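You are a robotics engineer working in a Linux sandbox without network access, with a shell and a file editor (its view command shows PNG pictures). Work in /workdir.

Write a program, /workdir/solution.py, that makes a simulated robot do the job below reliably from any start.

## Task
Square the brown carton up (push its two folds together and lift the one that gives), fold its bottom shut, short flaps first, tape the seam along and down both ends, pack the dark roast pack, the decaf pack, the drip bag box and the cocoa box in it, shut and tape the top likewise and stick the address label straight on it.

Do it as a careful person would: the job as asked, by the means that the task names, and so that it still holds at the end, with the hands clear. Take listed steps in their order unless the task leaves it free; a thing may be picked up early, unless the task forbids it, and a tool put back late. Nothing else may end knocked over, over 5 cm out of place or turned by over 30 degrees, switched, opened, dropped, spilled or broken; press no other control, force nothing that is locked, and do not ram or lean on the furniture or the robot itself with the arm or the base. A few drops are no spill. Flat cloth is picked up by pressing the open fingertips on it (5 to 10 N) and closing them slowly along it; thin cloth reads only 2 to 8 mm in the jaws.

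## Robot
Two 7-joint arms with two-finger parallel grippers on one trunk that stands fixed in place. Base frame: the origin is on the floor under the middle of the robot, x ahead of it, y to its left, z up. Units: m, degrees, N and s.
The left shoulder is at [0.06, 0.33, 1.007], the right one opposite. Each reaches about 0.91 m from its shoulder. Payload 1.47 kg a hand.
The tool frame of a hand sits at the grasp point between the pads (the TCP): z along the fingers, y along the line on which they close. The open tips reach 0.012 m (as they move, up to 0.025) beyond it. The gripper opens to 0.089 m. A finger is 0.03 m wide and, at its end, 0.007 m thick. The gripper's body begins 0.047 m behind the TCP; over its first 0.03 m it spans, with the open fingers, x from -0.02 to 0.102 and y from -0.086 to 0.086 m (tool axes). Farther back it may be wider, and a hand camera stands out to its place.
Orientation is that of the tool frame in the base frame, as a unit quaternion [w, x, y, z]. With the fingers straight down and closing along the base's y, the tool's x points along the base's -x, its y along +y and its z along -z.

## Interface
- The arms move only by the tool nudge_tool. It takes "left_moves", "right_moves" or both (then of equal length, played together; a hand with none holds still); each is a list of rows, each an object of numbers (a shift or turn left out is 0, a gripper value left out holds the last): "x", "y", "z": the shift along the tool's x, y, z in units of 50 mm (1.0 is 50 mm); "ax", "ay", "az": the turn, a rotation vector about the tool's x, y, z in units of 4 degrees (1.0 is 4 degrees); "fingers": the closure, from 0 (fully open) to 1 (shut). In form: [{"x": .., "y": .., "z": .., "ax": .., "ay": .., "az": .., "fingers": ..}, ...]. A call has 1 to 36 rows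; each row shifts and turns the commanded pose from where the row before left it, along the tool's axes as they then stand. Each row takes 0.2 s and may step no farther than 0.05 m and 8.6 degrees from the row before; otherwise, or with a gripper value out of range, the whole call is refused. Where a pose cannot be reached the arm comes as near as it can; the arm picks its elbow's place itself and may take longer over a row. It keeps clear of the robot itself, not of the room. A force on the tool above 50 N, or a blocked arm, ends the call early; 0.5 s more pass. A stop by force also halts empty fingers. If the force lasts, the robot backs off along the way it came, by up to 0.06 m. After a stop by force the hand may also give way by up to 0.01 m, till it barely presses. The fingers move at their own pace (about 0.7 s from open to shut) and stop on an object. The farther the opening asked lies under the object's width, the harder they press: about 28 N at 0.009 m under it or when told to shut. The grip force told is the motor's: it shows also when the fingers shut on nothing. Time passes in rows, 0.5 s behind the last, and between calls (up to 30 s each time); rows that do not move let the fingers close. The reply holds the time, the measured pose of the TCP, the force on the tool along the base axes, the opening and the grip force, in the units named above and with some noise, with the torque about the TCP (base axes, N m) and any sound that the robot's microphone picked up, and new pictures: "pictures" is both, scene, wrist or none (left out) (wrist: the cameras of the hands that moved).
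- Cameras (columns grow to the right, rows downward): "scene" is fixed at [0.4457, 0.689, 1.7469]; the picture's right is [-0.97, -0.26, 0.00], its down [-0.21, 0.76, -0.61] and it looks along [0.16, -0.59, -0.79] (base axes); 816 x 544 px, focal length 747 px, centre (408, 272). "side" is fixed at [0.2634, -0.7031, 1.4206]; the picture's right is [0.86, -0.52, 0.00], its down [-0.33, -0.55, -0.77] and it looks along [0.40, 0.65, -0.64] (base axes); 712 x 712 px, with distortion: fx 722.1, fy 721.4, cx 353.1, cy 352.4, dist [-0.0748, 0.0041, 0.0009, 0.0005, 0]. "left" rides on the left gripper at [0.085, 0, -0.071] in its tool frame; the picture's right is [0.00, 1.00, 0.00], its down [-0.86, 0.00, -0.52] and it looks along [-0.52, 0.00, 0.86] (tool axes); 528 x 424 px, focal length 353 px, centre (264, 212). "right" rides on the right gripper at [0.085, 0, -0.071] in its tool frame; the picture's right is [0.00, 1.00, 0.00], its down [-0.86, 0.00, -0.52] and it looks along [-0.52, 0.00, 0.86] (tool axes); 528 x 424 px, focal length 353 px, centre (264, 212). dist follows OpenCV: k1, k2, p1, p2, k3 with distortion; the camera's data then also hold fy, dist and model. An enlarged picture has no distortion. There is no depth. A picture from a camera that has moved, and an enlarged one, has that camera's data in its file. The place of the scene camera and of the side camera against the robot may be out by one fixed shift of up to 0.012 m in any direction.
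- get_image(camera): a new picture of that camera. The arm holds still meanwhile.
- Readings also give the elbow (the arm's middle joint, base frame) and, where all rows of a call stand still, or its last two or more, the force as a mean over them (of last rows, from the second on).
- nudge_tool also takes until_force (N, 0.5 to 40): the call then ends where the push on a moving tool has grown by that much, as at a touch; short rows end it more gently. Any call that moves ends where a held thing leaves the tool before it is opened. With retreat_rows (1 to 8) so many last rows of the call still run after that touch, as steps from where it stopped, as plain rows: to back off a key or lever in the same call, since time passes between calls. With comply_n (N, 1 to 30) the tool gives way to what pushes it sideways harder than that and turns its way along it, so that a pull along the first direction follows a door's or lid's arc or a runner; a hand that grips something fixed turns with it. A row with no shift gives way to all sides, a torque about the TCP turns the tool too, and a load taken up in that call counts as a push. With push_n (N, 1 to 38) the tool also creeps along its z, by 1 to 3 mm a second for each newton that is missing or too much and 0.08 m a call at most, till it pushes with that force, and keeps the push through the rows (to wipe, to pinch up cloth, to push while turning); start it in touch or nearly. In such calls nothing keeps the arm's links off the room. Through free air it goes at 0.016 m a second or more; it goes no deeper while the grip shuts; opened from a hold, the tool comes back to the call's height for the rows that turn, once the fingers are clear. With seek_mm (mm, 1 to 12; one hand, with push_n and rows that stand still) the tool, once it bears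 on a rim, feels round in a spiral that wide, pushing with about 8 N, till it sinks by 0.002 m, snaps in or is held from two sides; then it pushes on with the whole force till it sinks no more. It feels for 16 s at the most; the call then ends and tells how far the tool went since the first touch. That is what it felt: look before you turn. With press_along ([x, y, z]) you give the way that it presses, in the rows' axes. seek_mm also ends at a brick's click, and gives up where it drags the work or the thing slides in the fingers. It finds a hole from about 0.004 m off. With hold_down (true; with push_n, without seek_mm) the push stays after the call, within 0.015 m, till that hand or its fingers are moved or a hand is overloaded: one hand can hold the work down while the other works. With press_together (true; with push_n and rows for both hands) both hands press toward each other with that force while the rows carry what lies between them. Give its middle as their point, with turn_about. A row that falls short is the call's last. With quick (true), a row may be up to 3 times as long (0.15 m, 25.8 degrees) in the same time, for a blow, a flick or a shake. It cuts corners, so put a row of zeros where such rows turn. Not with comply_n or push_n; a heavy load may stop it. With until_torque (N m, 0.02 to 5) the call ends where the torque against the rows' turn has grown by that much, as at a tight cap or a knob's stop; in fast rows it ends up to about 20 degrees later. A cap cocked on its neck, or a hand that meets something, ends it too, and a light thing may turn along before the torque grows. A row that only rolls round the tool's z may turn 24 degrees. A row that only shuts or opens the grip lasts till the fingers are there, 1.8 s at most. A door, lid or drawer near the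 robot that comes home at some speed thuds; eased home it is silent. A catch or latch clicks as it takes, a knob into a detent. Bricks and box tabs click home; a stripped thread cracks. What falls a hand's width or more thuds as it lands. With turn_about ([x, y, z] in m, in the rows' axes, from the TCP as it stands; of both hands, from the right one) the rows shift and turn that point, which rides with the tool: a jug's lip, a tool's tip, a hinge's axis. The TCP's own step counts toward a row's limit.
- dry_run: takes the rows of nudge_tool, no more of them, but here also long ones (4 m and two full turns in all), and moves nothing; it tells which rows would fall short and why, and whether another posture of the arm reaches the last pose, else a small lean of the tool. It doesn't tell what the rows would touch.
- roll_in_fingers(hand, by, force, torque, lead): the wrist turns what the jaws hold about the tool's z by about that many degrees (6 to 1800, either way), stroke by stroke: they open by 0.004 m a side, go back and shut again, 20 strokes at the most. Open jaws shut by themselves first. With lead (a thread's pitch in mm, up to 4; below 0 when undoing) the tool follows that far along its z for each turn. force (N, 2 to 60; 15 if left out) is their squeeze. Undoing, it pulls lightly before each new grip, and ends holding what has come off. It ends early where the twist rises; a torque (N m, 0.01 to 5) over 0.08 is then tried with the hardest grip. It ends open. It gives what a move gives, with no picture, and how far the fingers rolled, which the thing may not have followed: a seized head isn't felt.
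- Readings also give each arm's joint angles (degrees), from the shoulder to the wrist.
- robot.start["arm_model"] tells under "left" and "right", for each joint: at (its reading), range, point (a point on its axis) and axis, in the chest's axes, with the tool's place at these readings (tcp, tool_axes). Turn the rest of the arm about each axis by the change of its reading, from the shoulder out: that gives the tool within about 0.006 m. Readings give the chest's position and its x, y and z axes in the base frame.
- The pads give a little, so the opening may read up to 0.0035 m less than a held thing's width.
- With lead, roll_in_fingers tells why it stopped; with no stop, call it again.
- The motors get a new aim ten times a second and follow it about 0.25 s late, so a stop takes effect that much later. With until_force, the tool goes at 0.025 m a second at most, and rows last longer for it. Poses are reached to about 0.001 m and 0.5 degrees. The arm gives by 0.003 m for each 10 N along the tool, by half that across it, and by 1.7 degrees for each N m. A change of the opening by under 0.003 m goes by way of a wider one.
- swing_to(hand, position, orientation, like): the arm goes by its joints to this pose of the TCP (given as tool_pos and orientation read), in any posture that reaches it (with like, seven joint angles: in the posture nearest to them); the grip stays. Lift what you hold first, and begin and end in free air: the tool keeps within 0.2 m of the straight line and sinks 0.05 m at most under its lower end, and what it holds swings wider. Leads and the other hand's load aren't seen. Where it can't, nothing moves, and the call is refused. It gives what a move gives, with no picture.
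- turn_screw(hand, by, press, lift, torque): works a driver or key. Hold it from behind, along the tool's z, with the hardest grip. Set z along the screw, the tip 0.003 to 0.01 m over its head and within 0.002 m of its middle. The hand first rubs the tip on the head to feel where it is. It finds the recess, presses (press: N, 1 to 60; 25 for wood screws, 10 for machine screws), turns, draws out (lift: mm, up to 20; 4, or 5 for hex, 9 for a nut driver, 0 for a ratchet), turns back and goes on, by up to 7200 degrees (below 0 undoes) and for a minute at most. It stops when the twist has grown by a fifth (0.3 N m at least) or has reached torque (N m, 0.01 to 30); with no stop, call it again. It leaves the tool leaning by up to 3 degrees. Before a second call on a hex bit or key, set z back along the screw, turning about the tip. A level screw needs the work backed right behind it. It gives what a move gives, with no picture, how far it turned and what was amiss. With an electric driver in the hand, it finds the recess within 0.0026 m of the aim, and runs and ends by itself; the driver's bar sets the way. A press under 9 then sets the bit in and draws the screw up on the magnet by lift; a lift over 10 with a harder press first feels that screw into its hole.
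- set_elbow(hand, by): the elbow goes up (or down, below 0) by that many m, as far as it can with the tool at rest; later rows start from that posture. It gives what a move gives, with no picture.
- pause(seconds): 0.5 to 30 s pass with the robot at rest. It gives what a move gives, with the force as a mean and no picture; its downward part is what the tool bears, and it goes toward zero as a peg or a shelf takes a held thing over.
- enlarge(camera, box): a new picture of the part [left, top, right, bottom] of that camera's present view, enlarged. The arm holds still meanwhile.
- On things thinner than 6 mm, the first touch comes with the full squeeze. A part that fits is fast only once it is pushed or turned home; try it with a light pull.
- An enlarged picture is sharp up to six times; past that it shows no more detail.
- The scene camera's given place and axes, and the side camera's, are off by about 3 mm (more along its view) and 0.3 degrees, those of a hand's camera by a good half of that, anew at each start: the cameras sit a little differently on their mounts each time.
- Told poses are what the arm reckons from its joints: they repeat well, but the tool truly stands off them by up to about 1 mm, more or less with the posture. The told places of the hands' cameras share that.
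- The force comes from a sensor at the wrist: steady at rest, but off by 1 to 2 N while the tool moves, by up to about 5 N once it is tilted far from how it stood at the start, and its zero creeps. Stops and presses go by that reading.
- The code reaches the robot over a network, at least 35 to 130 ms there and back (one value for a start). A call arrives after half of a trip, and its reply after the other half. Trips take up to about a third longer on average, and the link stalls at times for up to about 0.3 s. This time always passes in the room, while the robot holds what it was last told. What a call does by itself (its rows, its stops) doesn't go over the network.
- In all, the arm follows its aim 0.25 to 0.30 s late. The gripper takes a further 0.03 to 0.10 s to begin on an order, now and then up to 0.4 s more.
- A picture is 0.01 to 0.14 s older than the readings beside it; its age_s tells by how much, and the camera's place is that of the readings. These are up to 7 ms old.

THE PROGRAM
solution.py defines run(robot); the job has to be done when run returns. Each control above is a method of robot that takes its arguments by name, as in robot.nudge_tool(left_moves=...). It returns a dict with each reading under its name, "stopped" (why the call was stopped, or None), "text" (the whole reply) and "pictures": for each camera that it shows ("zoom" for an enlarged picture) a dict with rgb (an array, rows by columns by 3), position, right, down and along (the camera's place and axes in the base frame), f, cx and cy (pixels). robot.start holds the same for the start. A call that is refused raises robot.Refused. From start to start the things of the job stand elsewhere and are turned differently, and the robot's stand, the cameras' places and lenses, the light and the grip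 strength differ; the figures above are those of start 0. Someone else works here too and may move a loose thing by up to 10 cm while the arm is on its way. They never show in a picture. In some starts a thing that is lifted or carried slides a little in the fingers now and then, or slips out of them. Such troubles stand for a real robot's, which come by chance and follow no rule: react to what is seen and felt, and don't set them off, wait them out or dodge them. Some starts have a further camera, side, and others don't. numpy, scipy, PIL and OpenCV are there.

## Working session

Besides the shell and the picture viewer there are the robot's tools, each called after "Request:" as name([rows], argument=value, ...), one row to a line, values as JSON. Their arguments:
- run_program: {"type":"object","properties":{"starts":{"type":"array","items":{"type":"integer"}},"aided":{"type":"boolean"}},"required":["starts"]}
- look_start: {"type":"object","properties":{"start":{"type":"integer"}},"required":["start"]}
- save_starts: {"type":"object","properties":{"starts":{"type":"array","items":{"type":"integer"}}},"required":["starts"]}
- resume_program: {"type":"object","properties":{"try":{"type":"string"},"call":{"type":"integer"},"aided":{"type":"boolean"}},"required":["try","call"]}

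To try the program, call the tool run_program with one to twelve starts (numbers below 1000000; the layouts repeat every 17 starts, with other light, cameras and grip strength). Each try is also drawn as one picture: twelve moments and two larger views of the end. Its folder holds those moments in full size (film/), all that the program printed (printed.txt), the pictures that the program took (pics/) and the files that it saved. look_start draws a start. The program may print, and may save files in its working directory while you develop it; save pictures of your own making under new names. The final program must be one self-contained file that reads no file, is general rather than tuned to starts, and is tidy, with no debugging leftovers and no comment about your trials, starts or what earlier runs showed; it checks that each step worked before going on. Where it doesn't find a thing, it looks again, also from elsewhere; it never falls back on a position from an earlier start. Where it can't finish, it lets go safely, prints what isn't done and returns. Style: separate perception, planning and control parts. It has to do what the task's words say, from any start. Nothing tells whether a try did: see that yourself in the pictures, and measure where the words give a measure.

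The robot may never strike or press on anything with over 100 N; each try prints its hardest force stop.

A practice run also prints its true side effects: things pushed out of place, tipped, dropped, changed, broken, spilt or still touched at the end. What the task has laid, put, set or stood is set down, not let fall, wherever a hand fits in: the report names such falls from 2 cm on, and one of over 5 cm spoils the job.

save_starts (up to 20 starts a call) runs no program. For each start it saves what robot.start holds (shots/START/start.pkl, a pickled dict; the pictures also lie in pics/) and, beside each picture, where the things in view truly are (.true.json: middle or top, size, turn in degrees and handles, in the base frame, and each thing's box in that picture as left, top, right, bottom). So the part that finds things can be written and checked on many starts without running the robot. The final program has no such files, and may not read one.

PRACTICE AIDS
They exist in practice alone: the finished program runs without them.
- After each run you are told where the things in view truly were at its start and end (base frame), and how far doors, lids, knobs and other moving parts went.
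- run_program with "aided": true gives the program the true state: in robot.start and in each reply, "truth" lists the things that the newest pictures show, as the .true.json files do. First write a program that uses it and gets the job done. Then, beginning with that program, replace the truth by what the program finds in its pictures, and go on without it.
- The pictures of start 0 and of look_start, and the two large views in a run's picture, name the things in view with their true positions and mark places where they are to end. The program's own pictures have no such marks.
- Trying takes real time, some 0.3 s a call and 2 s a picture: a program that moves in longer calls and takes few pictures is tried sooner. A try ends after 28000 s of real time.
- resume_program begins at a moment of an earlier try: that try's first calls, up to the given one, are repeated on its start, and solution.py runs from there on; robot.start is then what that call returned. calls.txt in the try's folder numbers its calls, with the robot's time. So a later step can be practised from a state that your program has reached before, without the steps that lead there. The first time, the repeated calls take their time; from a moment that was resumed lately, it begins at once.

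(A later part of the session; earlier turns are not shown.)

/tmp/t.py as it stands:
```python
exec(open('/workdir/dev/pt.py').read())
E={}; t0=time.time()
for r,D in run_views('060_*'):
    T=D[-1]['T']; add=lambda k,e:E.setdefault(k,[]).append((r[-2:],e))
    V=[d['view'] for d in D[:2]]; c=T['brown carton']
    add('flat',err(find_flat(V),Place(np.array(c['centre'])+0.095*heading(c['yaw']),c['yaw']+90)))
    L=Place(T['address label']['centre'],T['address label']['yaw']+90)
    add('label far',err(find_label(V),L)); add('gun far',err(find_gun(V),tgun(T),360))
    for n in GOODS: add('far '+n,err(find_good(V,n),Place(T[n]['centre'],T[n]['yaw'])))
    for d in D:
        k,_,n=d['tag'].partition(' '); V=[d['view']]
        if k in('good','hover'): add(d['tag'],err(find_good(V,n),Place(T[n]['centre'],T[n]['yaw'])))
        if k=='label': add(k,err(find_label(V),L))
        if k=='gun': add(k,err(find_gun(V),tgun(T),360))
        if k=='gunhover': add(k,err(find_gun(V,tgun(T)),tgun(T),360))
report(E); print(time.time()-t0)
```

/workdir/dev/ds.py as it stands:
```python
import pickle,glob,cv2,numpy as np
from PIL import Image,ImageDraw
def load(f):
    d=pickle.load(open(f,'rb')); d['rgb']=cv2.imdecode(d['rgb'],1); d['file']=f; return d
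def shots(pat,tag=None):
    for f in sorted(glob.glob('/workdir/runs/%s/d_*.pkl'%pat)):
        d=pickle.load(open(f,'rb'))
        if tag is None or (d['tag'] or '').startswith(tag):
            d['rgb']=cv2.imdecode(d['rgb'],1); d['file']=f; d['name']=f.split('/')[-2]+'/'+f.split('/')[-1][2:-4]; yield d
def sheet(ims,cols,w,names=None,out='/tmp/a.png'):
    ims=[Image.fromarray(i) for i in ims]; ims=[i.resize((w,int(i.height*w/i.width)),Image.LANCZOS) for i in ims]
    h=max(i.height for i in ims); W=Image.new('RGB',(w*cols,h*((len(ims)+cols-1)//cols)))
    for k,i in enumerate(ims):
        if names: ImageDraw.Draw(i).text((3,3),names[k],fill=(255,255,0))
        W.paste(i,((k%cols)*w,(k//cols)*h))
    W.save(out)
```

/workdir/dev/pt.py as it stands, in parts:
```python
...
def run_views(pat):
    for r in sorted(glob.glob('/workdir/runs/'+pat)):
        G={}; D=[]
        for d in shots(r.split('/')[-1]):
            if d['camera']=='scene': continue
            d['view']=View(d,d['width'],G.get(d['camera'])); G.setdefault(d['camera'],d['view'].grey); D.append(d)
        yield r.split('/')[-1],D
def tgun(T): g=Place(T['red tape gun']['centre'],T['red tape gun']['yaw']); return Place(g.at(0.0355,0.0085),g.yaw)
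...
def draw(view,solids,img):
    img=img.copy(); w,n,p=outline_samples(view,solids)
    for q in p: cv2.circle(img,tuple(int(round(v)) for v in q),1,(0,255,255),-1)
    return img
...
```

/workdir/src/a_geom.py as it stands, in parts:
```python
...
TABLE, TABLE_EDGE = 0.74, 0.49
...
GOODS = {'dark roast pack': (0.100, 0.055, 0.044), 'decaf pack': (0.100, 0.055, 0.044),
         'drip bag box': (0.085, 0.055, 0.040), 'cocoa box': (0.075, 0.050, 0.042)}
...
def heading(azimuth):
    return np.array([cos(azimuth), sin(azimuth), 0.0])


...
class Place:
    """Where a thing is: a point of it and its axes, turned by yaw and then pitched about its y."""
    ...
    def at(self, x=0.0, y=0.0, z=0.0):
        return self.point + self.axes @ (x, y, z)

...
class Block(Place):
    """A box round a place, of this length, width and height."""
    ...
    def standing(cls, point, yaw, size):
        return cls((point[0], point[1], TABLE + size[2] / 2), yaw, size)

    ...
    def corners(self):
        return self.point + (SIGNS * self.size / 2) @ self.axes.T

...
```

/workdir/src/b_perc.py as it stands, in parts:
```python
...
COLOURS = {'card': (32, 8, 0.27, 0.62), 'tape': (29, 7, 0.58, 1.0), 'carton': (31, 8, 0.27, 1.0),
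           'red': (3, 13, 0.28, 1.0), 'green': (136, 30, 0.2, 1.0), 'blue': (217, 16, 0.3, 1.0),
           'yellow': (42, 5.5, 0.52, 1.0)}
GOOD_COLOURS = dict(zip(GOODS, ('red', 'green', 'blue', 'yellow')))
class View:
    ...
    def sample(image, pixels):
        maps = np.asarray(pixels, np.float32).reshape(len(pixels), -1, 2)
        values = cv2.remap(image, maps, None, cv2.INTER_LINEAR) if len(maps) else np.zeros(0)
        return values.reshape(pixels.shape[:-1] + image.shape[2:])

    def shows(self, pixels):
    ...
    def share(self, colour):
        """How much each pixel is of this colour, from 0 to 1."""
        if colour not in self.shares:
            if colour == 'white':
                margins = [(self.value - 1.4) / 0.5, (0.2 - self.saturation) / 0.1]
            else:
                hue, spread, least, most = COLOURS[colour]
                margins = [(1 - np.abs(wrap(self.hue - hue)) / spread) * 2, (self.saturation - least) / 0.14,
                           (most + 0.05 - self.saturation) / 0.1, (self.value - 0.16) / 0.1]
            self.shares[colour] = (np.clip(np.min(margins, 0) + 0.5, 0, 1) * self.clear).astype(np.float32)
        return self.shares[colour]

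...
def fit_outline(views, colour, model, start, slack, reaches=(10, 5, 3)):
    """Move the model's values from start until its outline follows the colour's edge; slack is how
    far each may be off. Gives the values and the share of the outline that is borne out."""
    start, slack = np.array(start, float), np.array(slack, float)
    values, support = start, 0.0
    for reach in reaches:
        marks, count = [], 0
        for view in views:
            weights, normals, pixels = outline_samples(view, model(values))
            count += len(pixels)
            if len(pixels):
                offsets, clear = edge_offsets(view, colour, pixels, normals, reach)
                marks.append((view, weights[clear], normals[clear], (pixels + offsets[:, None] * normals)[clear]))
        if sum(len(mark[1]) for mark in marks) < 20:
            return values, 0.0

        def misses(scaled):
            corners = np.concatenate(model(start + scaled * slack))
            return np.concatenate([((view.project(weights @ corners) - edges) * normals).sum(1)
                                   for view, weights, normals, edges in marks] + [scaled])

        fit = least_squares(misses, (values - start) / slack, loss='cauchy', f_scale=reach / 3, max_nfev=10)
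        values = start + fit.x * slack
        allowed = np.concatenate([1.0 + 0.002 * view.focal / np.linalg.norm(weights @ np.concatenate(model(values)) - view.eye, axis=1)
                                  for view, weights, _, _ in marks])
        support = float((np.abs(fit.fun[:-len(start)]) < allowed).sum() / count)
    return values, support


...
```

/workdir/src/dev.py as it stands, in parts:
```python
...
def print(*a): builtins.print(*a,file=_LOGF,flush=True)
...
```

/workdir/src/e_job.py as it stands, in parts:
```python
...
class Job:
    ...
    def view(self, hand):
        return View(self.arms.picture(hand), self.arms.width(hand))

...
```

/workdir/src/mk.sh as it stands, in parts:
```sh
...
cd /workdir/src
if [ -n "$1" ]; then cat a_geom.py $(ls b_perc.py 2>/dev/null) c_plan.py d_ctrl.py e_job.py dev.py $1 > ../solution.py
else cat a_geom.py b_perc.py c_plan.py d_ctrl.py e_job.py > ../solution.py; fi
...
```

```bash
cd /workdir/src; python3 - <<'EOF'
s=open('b_perc.py').read()
s=s.replace('''        maps = np.asarray(pixels, np.float32).reshape(len(pixels), -1, 2)
        values = cv2.remap(image, maps, None, cv2.INTER_LINEAR) if len(maps) else np.zeros(0)
        return values.reshape(pixels.shape[:-1] + image.shape[2:])
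''','''        shape = pixels.shape[:-1] + image.shape[2:]
        if not pixels.size:
            return np.zeros(shape)
        maps = pixels.astype(np.float32).reshape(len(pixels), -1, 2)
        return cv2.remap(image, maps, None, cv2.INTER_LINEAR).reshape(shape)
''')
open('b_perc.py','w').write(s)
EOF
python3 /tmp/t.py
```

```text
flat                   n=12 fail=5 mean [ 0.6 -4.   0.5 72.8] sd [0.7 2.4 0.6 8.2] max [1.7 7.8 1.2] minsup 57 [('26', 49), ('27', 35), ('29', 37), ('31', 49), ('33', 26)]
label far              n=12 fail=0 mean [  1.1  -1.    0.1 100. ] sd [1.7 1.7 0.3 0. ] max [4.1 5.2 0.6] minsup 100 []
gun far                n=12 fail=0 mean [-2.4  3.3  1.2 95.3] sd [2.  2.3 0.4 3.2] max [5.3 8.8 1.9] minsup 89 []
far dark roast pack    n=12 fail=0 mean [ 0.3  0.3 -0.4 82.1] sd [1.4 2.  1.3 9.1] max [2.6 4.1 3.1] minsup 67 []
far decaf pack         n=12 fail=1 mean [-0.9 -0.3  0.3 80.9] sd [1.7 2.4 0.8 8.9] max [3.3 4.7 1.5] minsup 68 [('31', 59)]
far drip bag box       n=12 fail=0 mean [-0.3 -0.3 -0.1 86.1] sd [1.4 2.8 0.6 8.9] max [3.7 5.3 1.6] minsup 71 []
far cocoa box          n=12 fail=0 mean [-1.6 -0.8 -0.1 91.1] sd [1.5 2.  0.5 9.3] max [4.  3.7 1. ] minsup 74 []
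good dark roast pack   n=12 fail=0 mean [ 0.1 -0.6  0.1 93.2] sd [1.4 1.5 0.6 5.6] max [2.3 4.2 1.6] minsup 79 []
good decaf pack        n=12 fail=0 mean [-1.6  0.1  0.1 92.4] sd [1.6 1.4 1.  4.2] max [4.6 3.1 1.8] minsup 85 []
hover dark roast pack  n=12 fail=5 mean [ 0.3 -0.1 -0.2 73.5] sd [ 4.7  2.1  0.3 11.8] max [10.9  3.1  0.5] minsup 61 [('24', 55), ('26', 54), ('27', 60), ('30', 48), ('31', 47)]
hover decaf pack       n=12 fail=5 mean [-2.   0.8  0.1 67.2] sd [1.3 1.  0.9 3.3] max [4.  2.7 1.5] minsup 62 [('22', 51), ('23', 57), ('27', 55), ('29', 59), ('30', 52)]
good drip bag box      n=12 fail=0 mean [ 0.  -0.   0.1 99. ] sd [1.5 2.  0.3 2.5] max [3.3 5.2 0.5] minsup 91 []
good cocoa box         n=12 fail=0 mean [-1.  -0.7 -0.  99.2] sd [1.6 1.5 0.3 2.1] max [4.1 2.3 0.8] minsup 93 []
hover cocoa box        n=10 fail=0 mean [-1.6  0.1 -0.  94.7] sd [1.2 1.1 0.4 7.3] max [3.  1.8 0.7] minsup 75 []
label                  n=12 fail=0 mean [ 1.4 -0.7 -0.  99.2] sd [1.2 1.6 0.4 0.7] max [3.5 4.8 0.6] minsup 98 []
gun                    n=12 fail=0 mean [-1.3  1.4  0.5 98.5] sd [1.5 1.3 0.2 1.5] max [3.1 4.2 1.1] minsup 94 []
gunhover               n=11 fail=0 mean [ 1.6  0.3  0.1 90.8] sd [1.8 1.  0.3 2.9] max [4.4 1.8 0.6] minsup 85 []
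hover drip bag box     n=9 fail=0 mean [ 0.4  0.3  0.2 94.1] sd [1.4 2.1 0.2 8. ] max [3.  4.8 0.5] minsup 78 []
12.652206420898438
```

```bash
cat > /tmp/t2.py <<'EOF'
exec(open('/workdir/dev/pt.py').read())
ims=[]
def ov(d,colour,solids):
    v=d['view']; im=d['rgb'].copy(); sh=v.share(colour); im[...,2]=np.maximum(im[...,2],sh*200).astype(np.uint8) if colour!='blue' else im[...,2]
    return draw(v,solids,im)
for r,D in run_views('060_start2[467]'):
    T=D[-1]['T']; c=T['brown carton']; F=Block.standing(np.array(c['centre'])+0.095*heading(c['yaw']),c['yaw']+90,(0.302,0.4135,0.009))
    if r[-1]!='4':
      for d in D[:2]: ims.append(ov(d,'card',[F.corners()]))
    for d in D:
        k,_,n=d['tag'].partition(' ')
        if k=='hover' and 'pack' in n and r[-1]!='6': ims.append(ov(d,GOOD_COLOURS[n],[Block.standing(T[n]['centre'],T[n]['yaw'],GOODS[n]).corners()]))
sheet(ims,3,528)
EOF
python3 /tmp/t2.py
```

```text
(no output)
```

View /tmp/a.png

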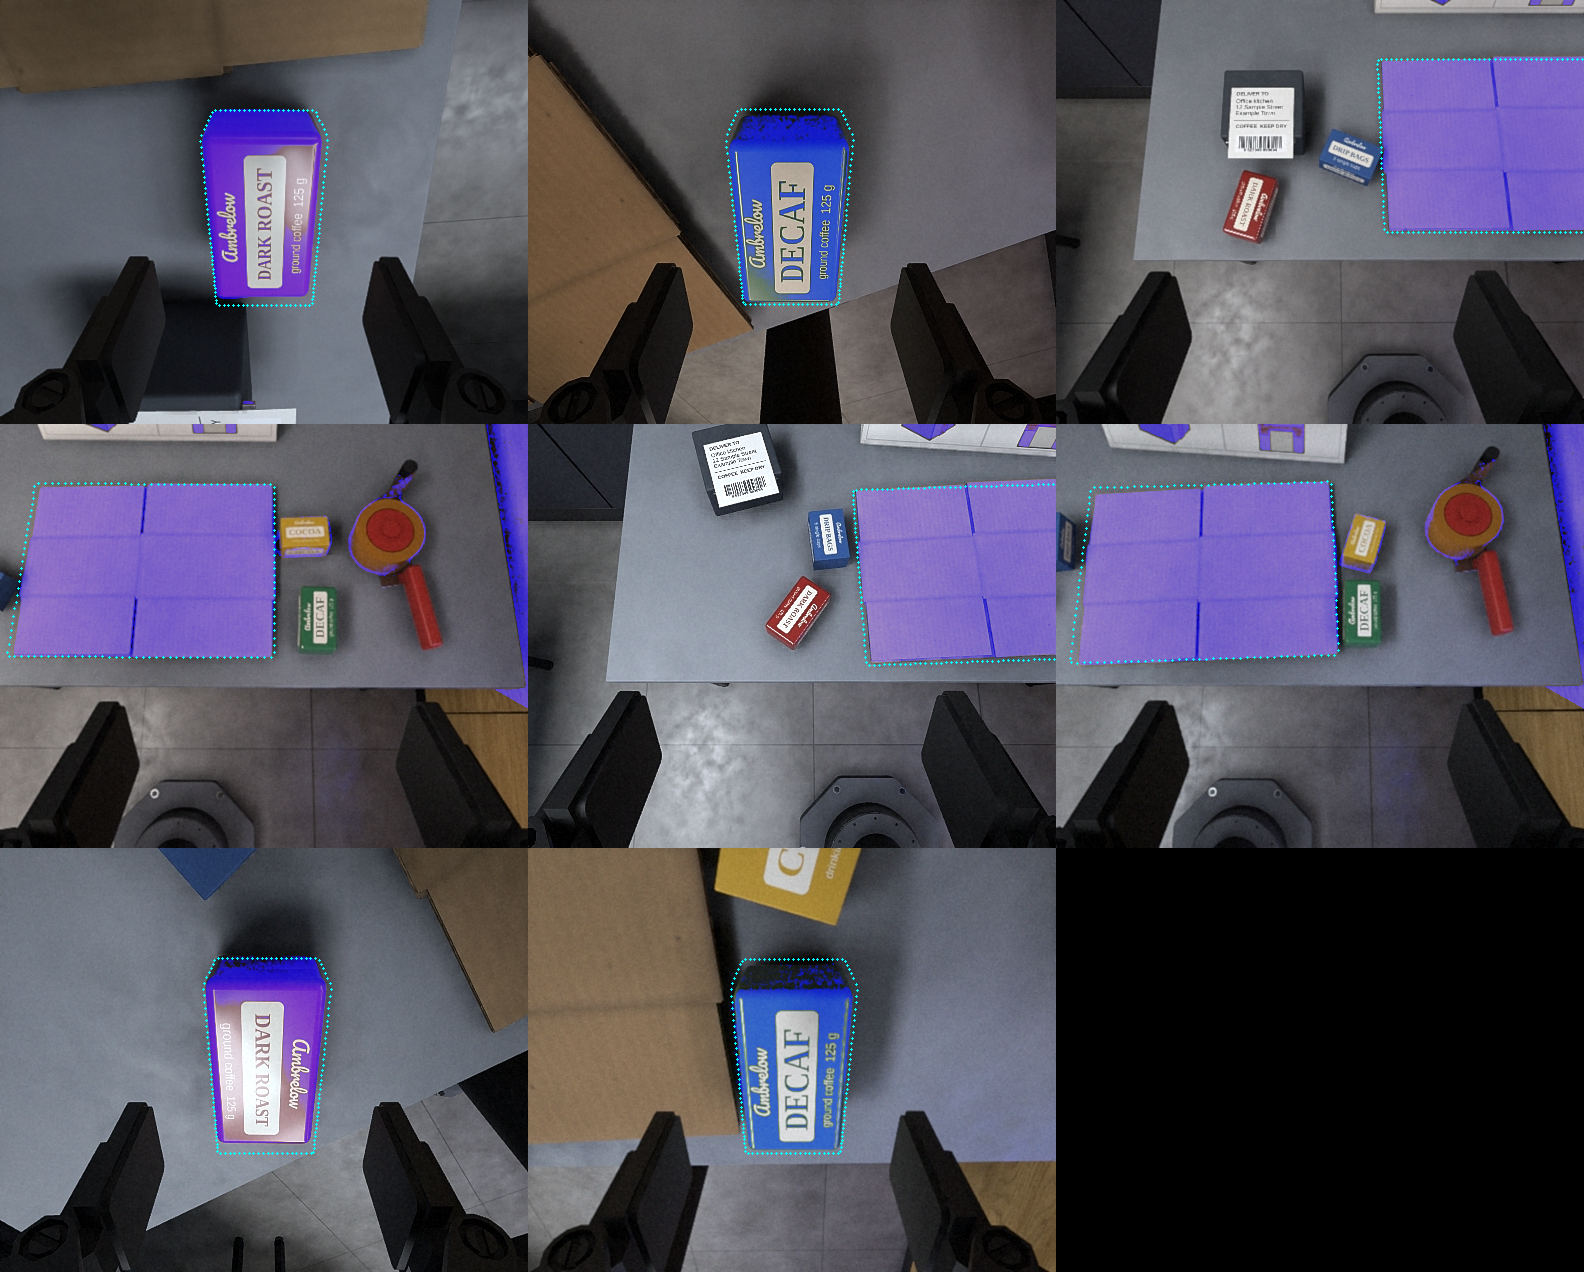

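```bash
cd /workdir/src; python3 - <<'EOF'
s=open('b_perc.py').read()
s=s.replace("'red': (3, 13, 0.28, 1.0), 'green': (136, 30, 0.2, 1.0)","'red': (3, 13, 0.2, 1.0), 'green': (136, 32, 0.16, 1.0)")
s=s.replace("(self.value - 0.16) / 0.1","(self.value - 0.1) / 0.1")
s=s.replace("1.0 + 0.002 * view.focal","1.0 + 0.0025 * view.focal")
open('b_perc.py','w').write(s)
EOF
cat > /tmp/t3.py <<'EOF'
exec(open('/workdir/dev/pt.py').read())
np.set_printoptions(precision=1)
R={}
for r,D in run_views('060_*'):
    T=D[-1]['T']; c=T['brown carton']; p=np.array(c['centre'])+0.095*heading(c['yaw']); p[2]=TABLE; P=Place(p,c['yaw']+90)
    def flat(v):
        Q=Place(P.point,v[0])
        def slab(x0,x1,y0,y1,z0,z1): return Block(Q.at((x0+x1)/2,(y0+y1)/2,(z0+z1)/2),Q.yaw,(x1-x0,y1-y0,z1-z0)).corners()
        return [slab(-.056,.056,v[1],v[2],0.001,0.007),slab(v[3],v[4],0.0,v[5],0.001,0.007),slab(v[6],v[7],v[8],0.01,0.004,0.012)]
    s0=[P.yaw,-.205,.205,-.151,.151,.203,-.151,.151,-.203]
    v,s=fit_outline([d['view'] for d in D[:2]],'card',flat,s0,[10]+[.02]*8); R.setdefault('flat',[]).append(np.r_[v[0]-P.yaw,v[1:]*1000,s*100])
    for d in D:
        k,_,n=d['tag'].partition(' ')
        if k in('good','hover'):
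            t=T[n]; m=lambda v:[Block.standing(v[:2],v[2],(v[3],v[4],GOODS[n][2]-0.001*('pack' in n))).corners()]
            v,s=fit_outline([d['view']],GOOD_COLOURS[n],m,[*t['centre'][:2],t['yaw'],*GOODS[n][:2]],[.05,.05,20,.02,.02]); R.setdefault(d['tag'],[]).append(np.r_[(v[3:]-GOODS[n][:2])*1000,s*100])
        if k in('gun','gunhover') or d['tag']=='table2' and d['camera']=='right':
            g=tgun(T)
            def m(v):
                hub=np.array([v[2]*heading(a) for a in range(0,360,15)])+g.at(v[0],v[1],0.028)
                return [hub,Block(g.at((v[3]+v[4])/2,v[5]),g.yaw+v[7],(v[4]-v[3],v[6],0.03)).corners()]
            v,s=fit_outline([d['view']],'red',m,[0,0,.038,-.189,-.059,-.026,.02,0],[.02]*7+[10]); R.setdefault('gun '+k,[]).append(np.r_[v[:7]*1000,v[7],s*100])
for k,v in R.items(): print(k,np.median(v,0),np.std(v,0))
EOF
python3 /tmp/t3.py
```

```text
flat [  -0.  -207.2  204.1 -150.5  150.7  199.3 -150.7  151.7 -203.3   96.2] [0.3 1.9 1.7 1.3 1.7 1.8 1.3 2.1 1.5 9.5]
good dark roast pack [ -2.1  -1.6 100. ] [0.7 0.6 0. ]
good decaf pack [ -2.4  -2.4 100. ] [0.7 0.5 0.3]
hover dark roast pack [ -5.5  -2.7 100. ] [1.4 0.6 6.6]
hover decaf pack [-5.3 -4.8 95.4] [1.4 1.8 9.5]
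good drip bag box [ -1.   -1.1 100. ] [0.5 3.1 2.8]
good cocoa box [ -0.4  -0.3 100. ] [0.8 2.3 1.5]
hover cocoa box [-1.4 -0.8 99.6] [1.4 0.7 7.3]
gun table2 [  -3.5    1.6   37.8 -188.3  -62.1  -25.6   19.7    0.2   99.5] [2.1 2.1 0.2 1.4 1.7 1.9 0.7 0.3 1.5]
gun gun [  -1.8    1.1   37.6 -188.   -59.6  -25.7   20.3    0.3  100. ] [1.5 1.2 0.2 1.5 1.5 1.2 0.2 0.3 0.6]
gun gunhover [  -0.6    0.5   36.6 -187.5  -61.8  -25.9   20.5   -0.1   94.9] [1.9 0.9 0.5 2.5 1.7 0.7 1.  0.3 1.4]
hover drip bag box [ -3.   -1.6 100. ] [1.2 0.6 0. ]
```

```bash
cd /workdir; ls; ls src dev; wc -l src/*.py; cat src/mk.sh
```

```text
dev
pics
runs
shots
solution.py
src
start0
v
dev:
base.py
ds.py
e1.py
e10.py
e11.py
e12.py
e13.py
e14.py
e15.py
e16.py
e17.py
e18.py
e19.py
e2.py
e3.py
e4.py
e5.py
e6.py
e7.py
e8.py
e9.py
grid.py
k.py
kin.py
lay.py
lib2.py
log.sh
m.py
off.py
pt.py
rect.py
stage.py

src:
a_geom.py
b_perc.py
c_plan.py
d_ctrl.py
dev.py
e_job.py
mk.sh
x1.py
x10.py
x11.py
x2.py
x3.py
x4.py
x5.py
x6.py
x7.py
x8.py
x9.py
  141 src/a_geom.py
  285 src/b_perc.py
  455 src/c_plan.py
  151 src/d_ctrl.py
   81 src/dev.py
  449 src/e_job.py
   11 src/x1.py
   26 src/x10.py
    1 src/x11.py
   12 src/x2.py
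   11 src/x3.py
   19 src/x4.py
    7 src/x5.py
   11 src/x6.py
    8 src/x7.py
    8 src/x8.py
   25 src/x9.py
 1701 total
#!/bin/bash
# usage: mk.sh [experiment.py]
cd /workdir/src
if [ -n "$1" ]; then cat a_geom.py $(ls b_perc.py 2>/dev/null) c_plan.py d_ctrl.py e_job.py dev.py $1 > ../solution.py
else cat a_geom.py b_perc.py c_plan.py d_ctrl.py e_job.py > ../solution.py; fi
python3 -c "import ast;ast.parse(open('/workdir/solution.py').read())"
```

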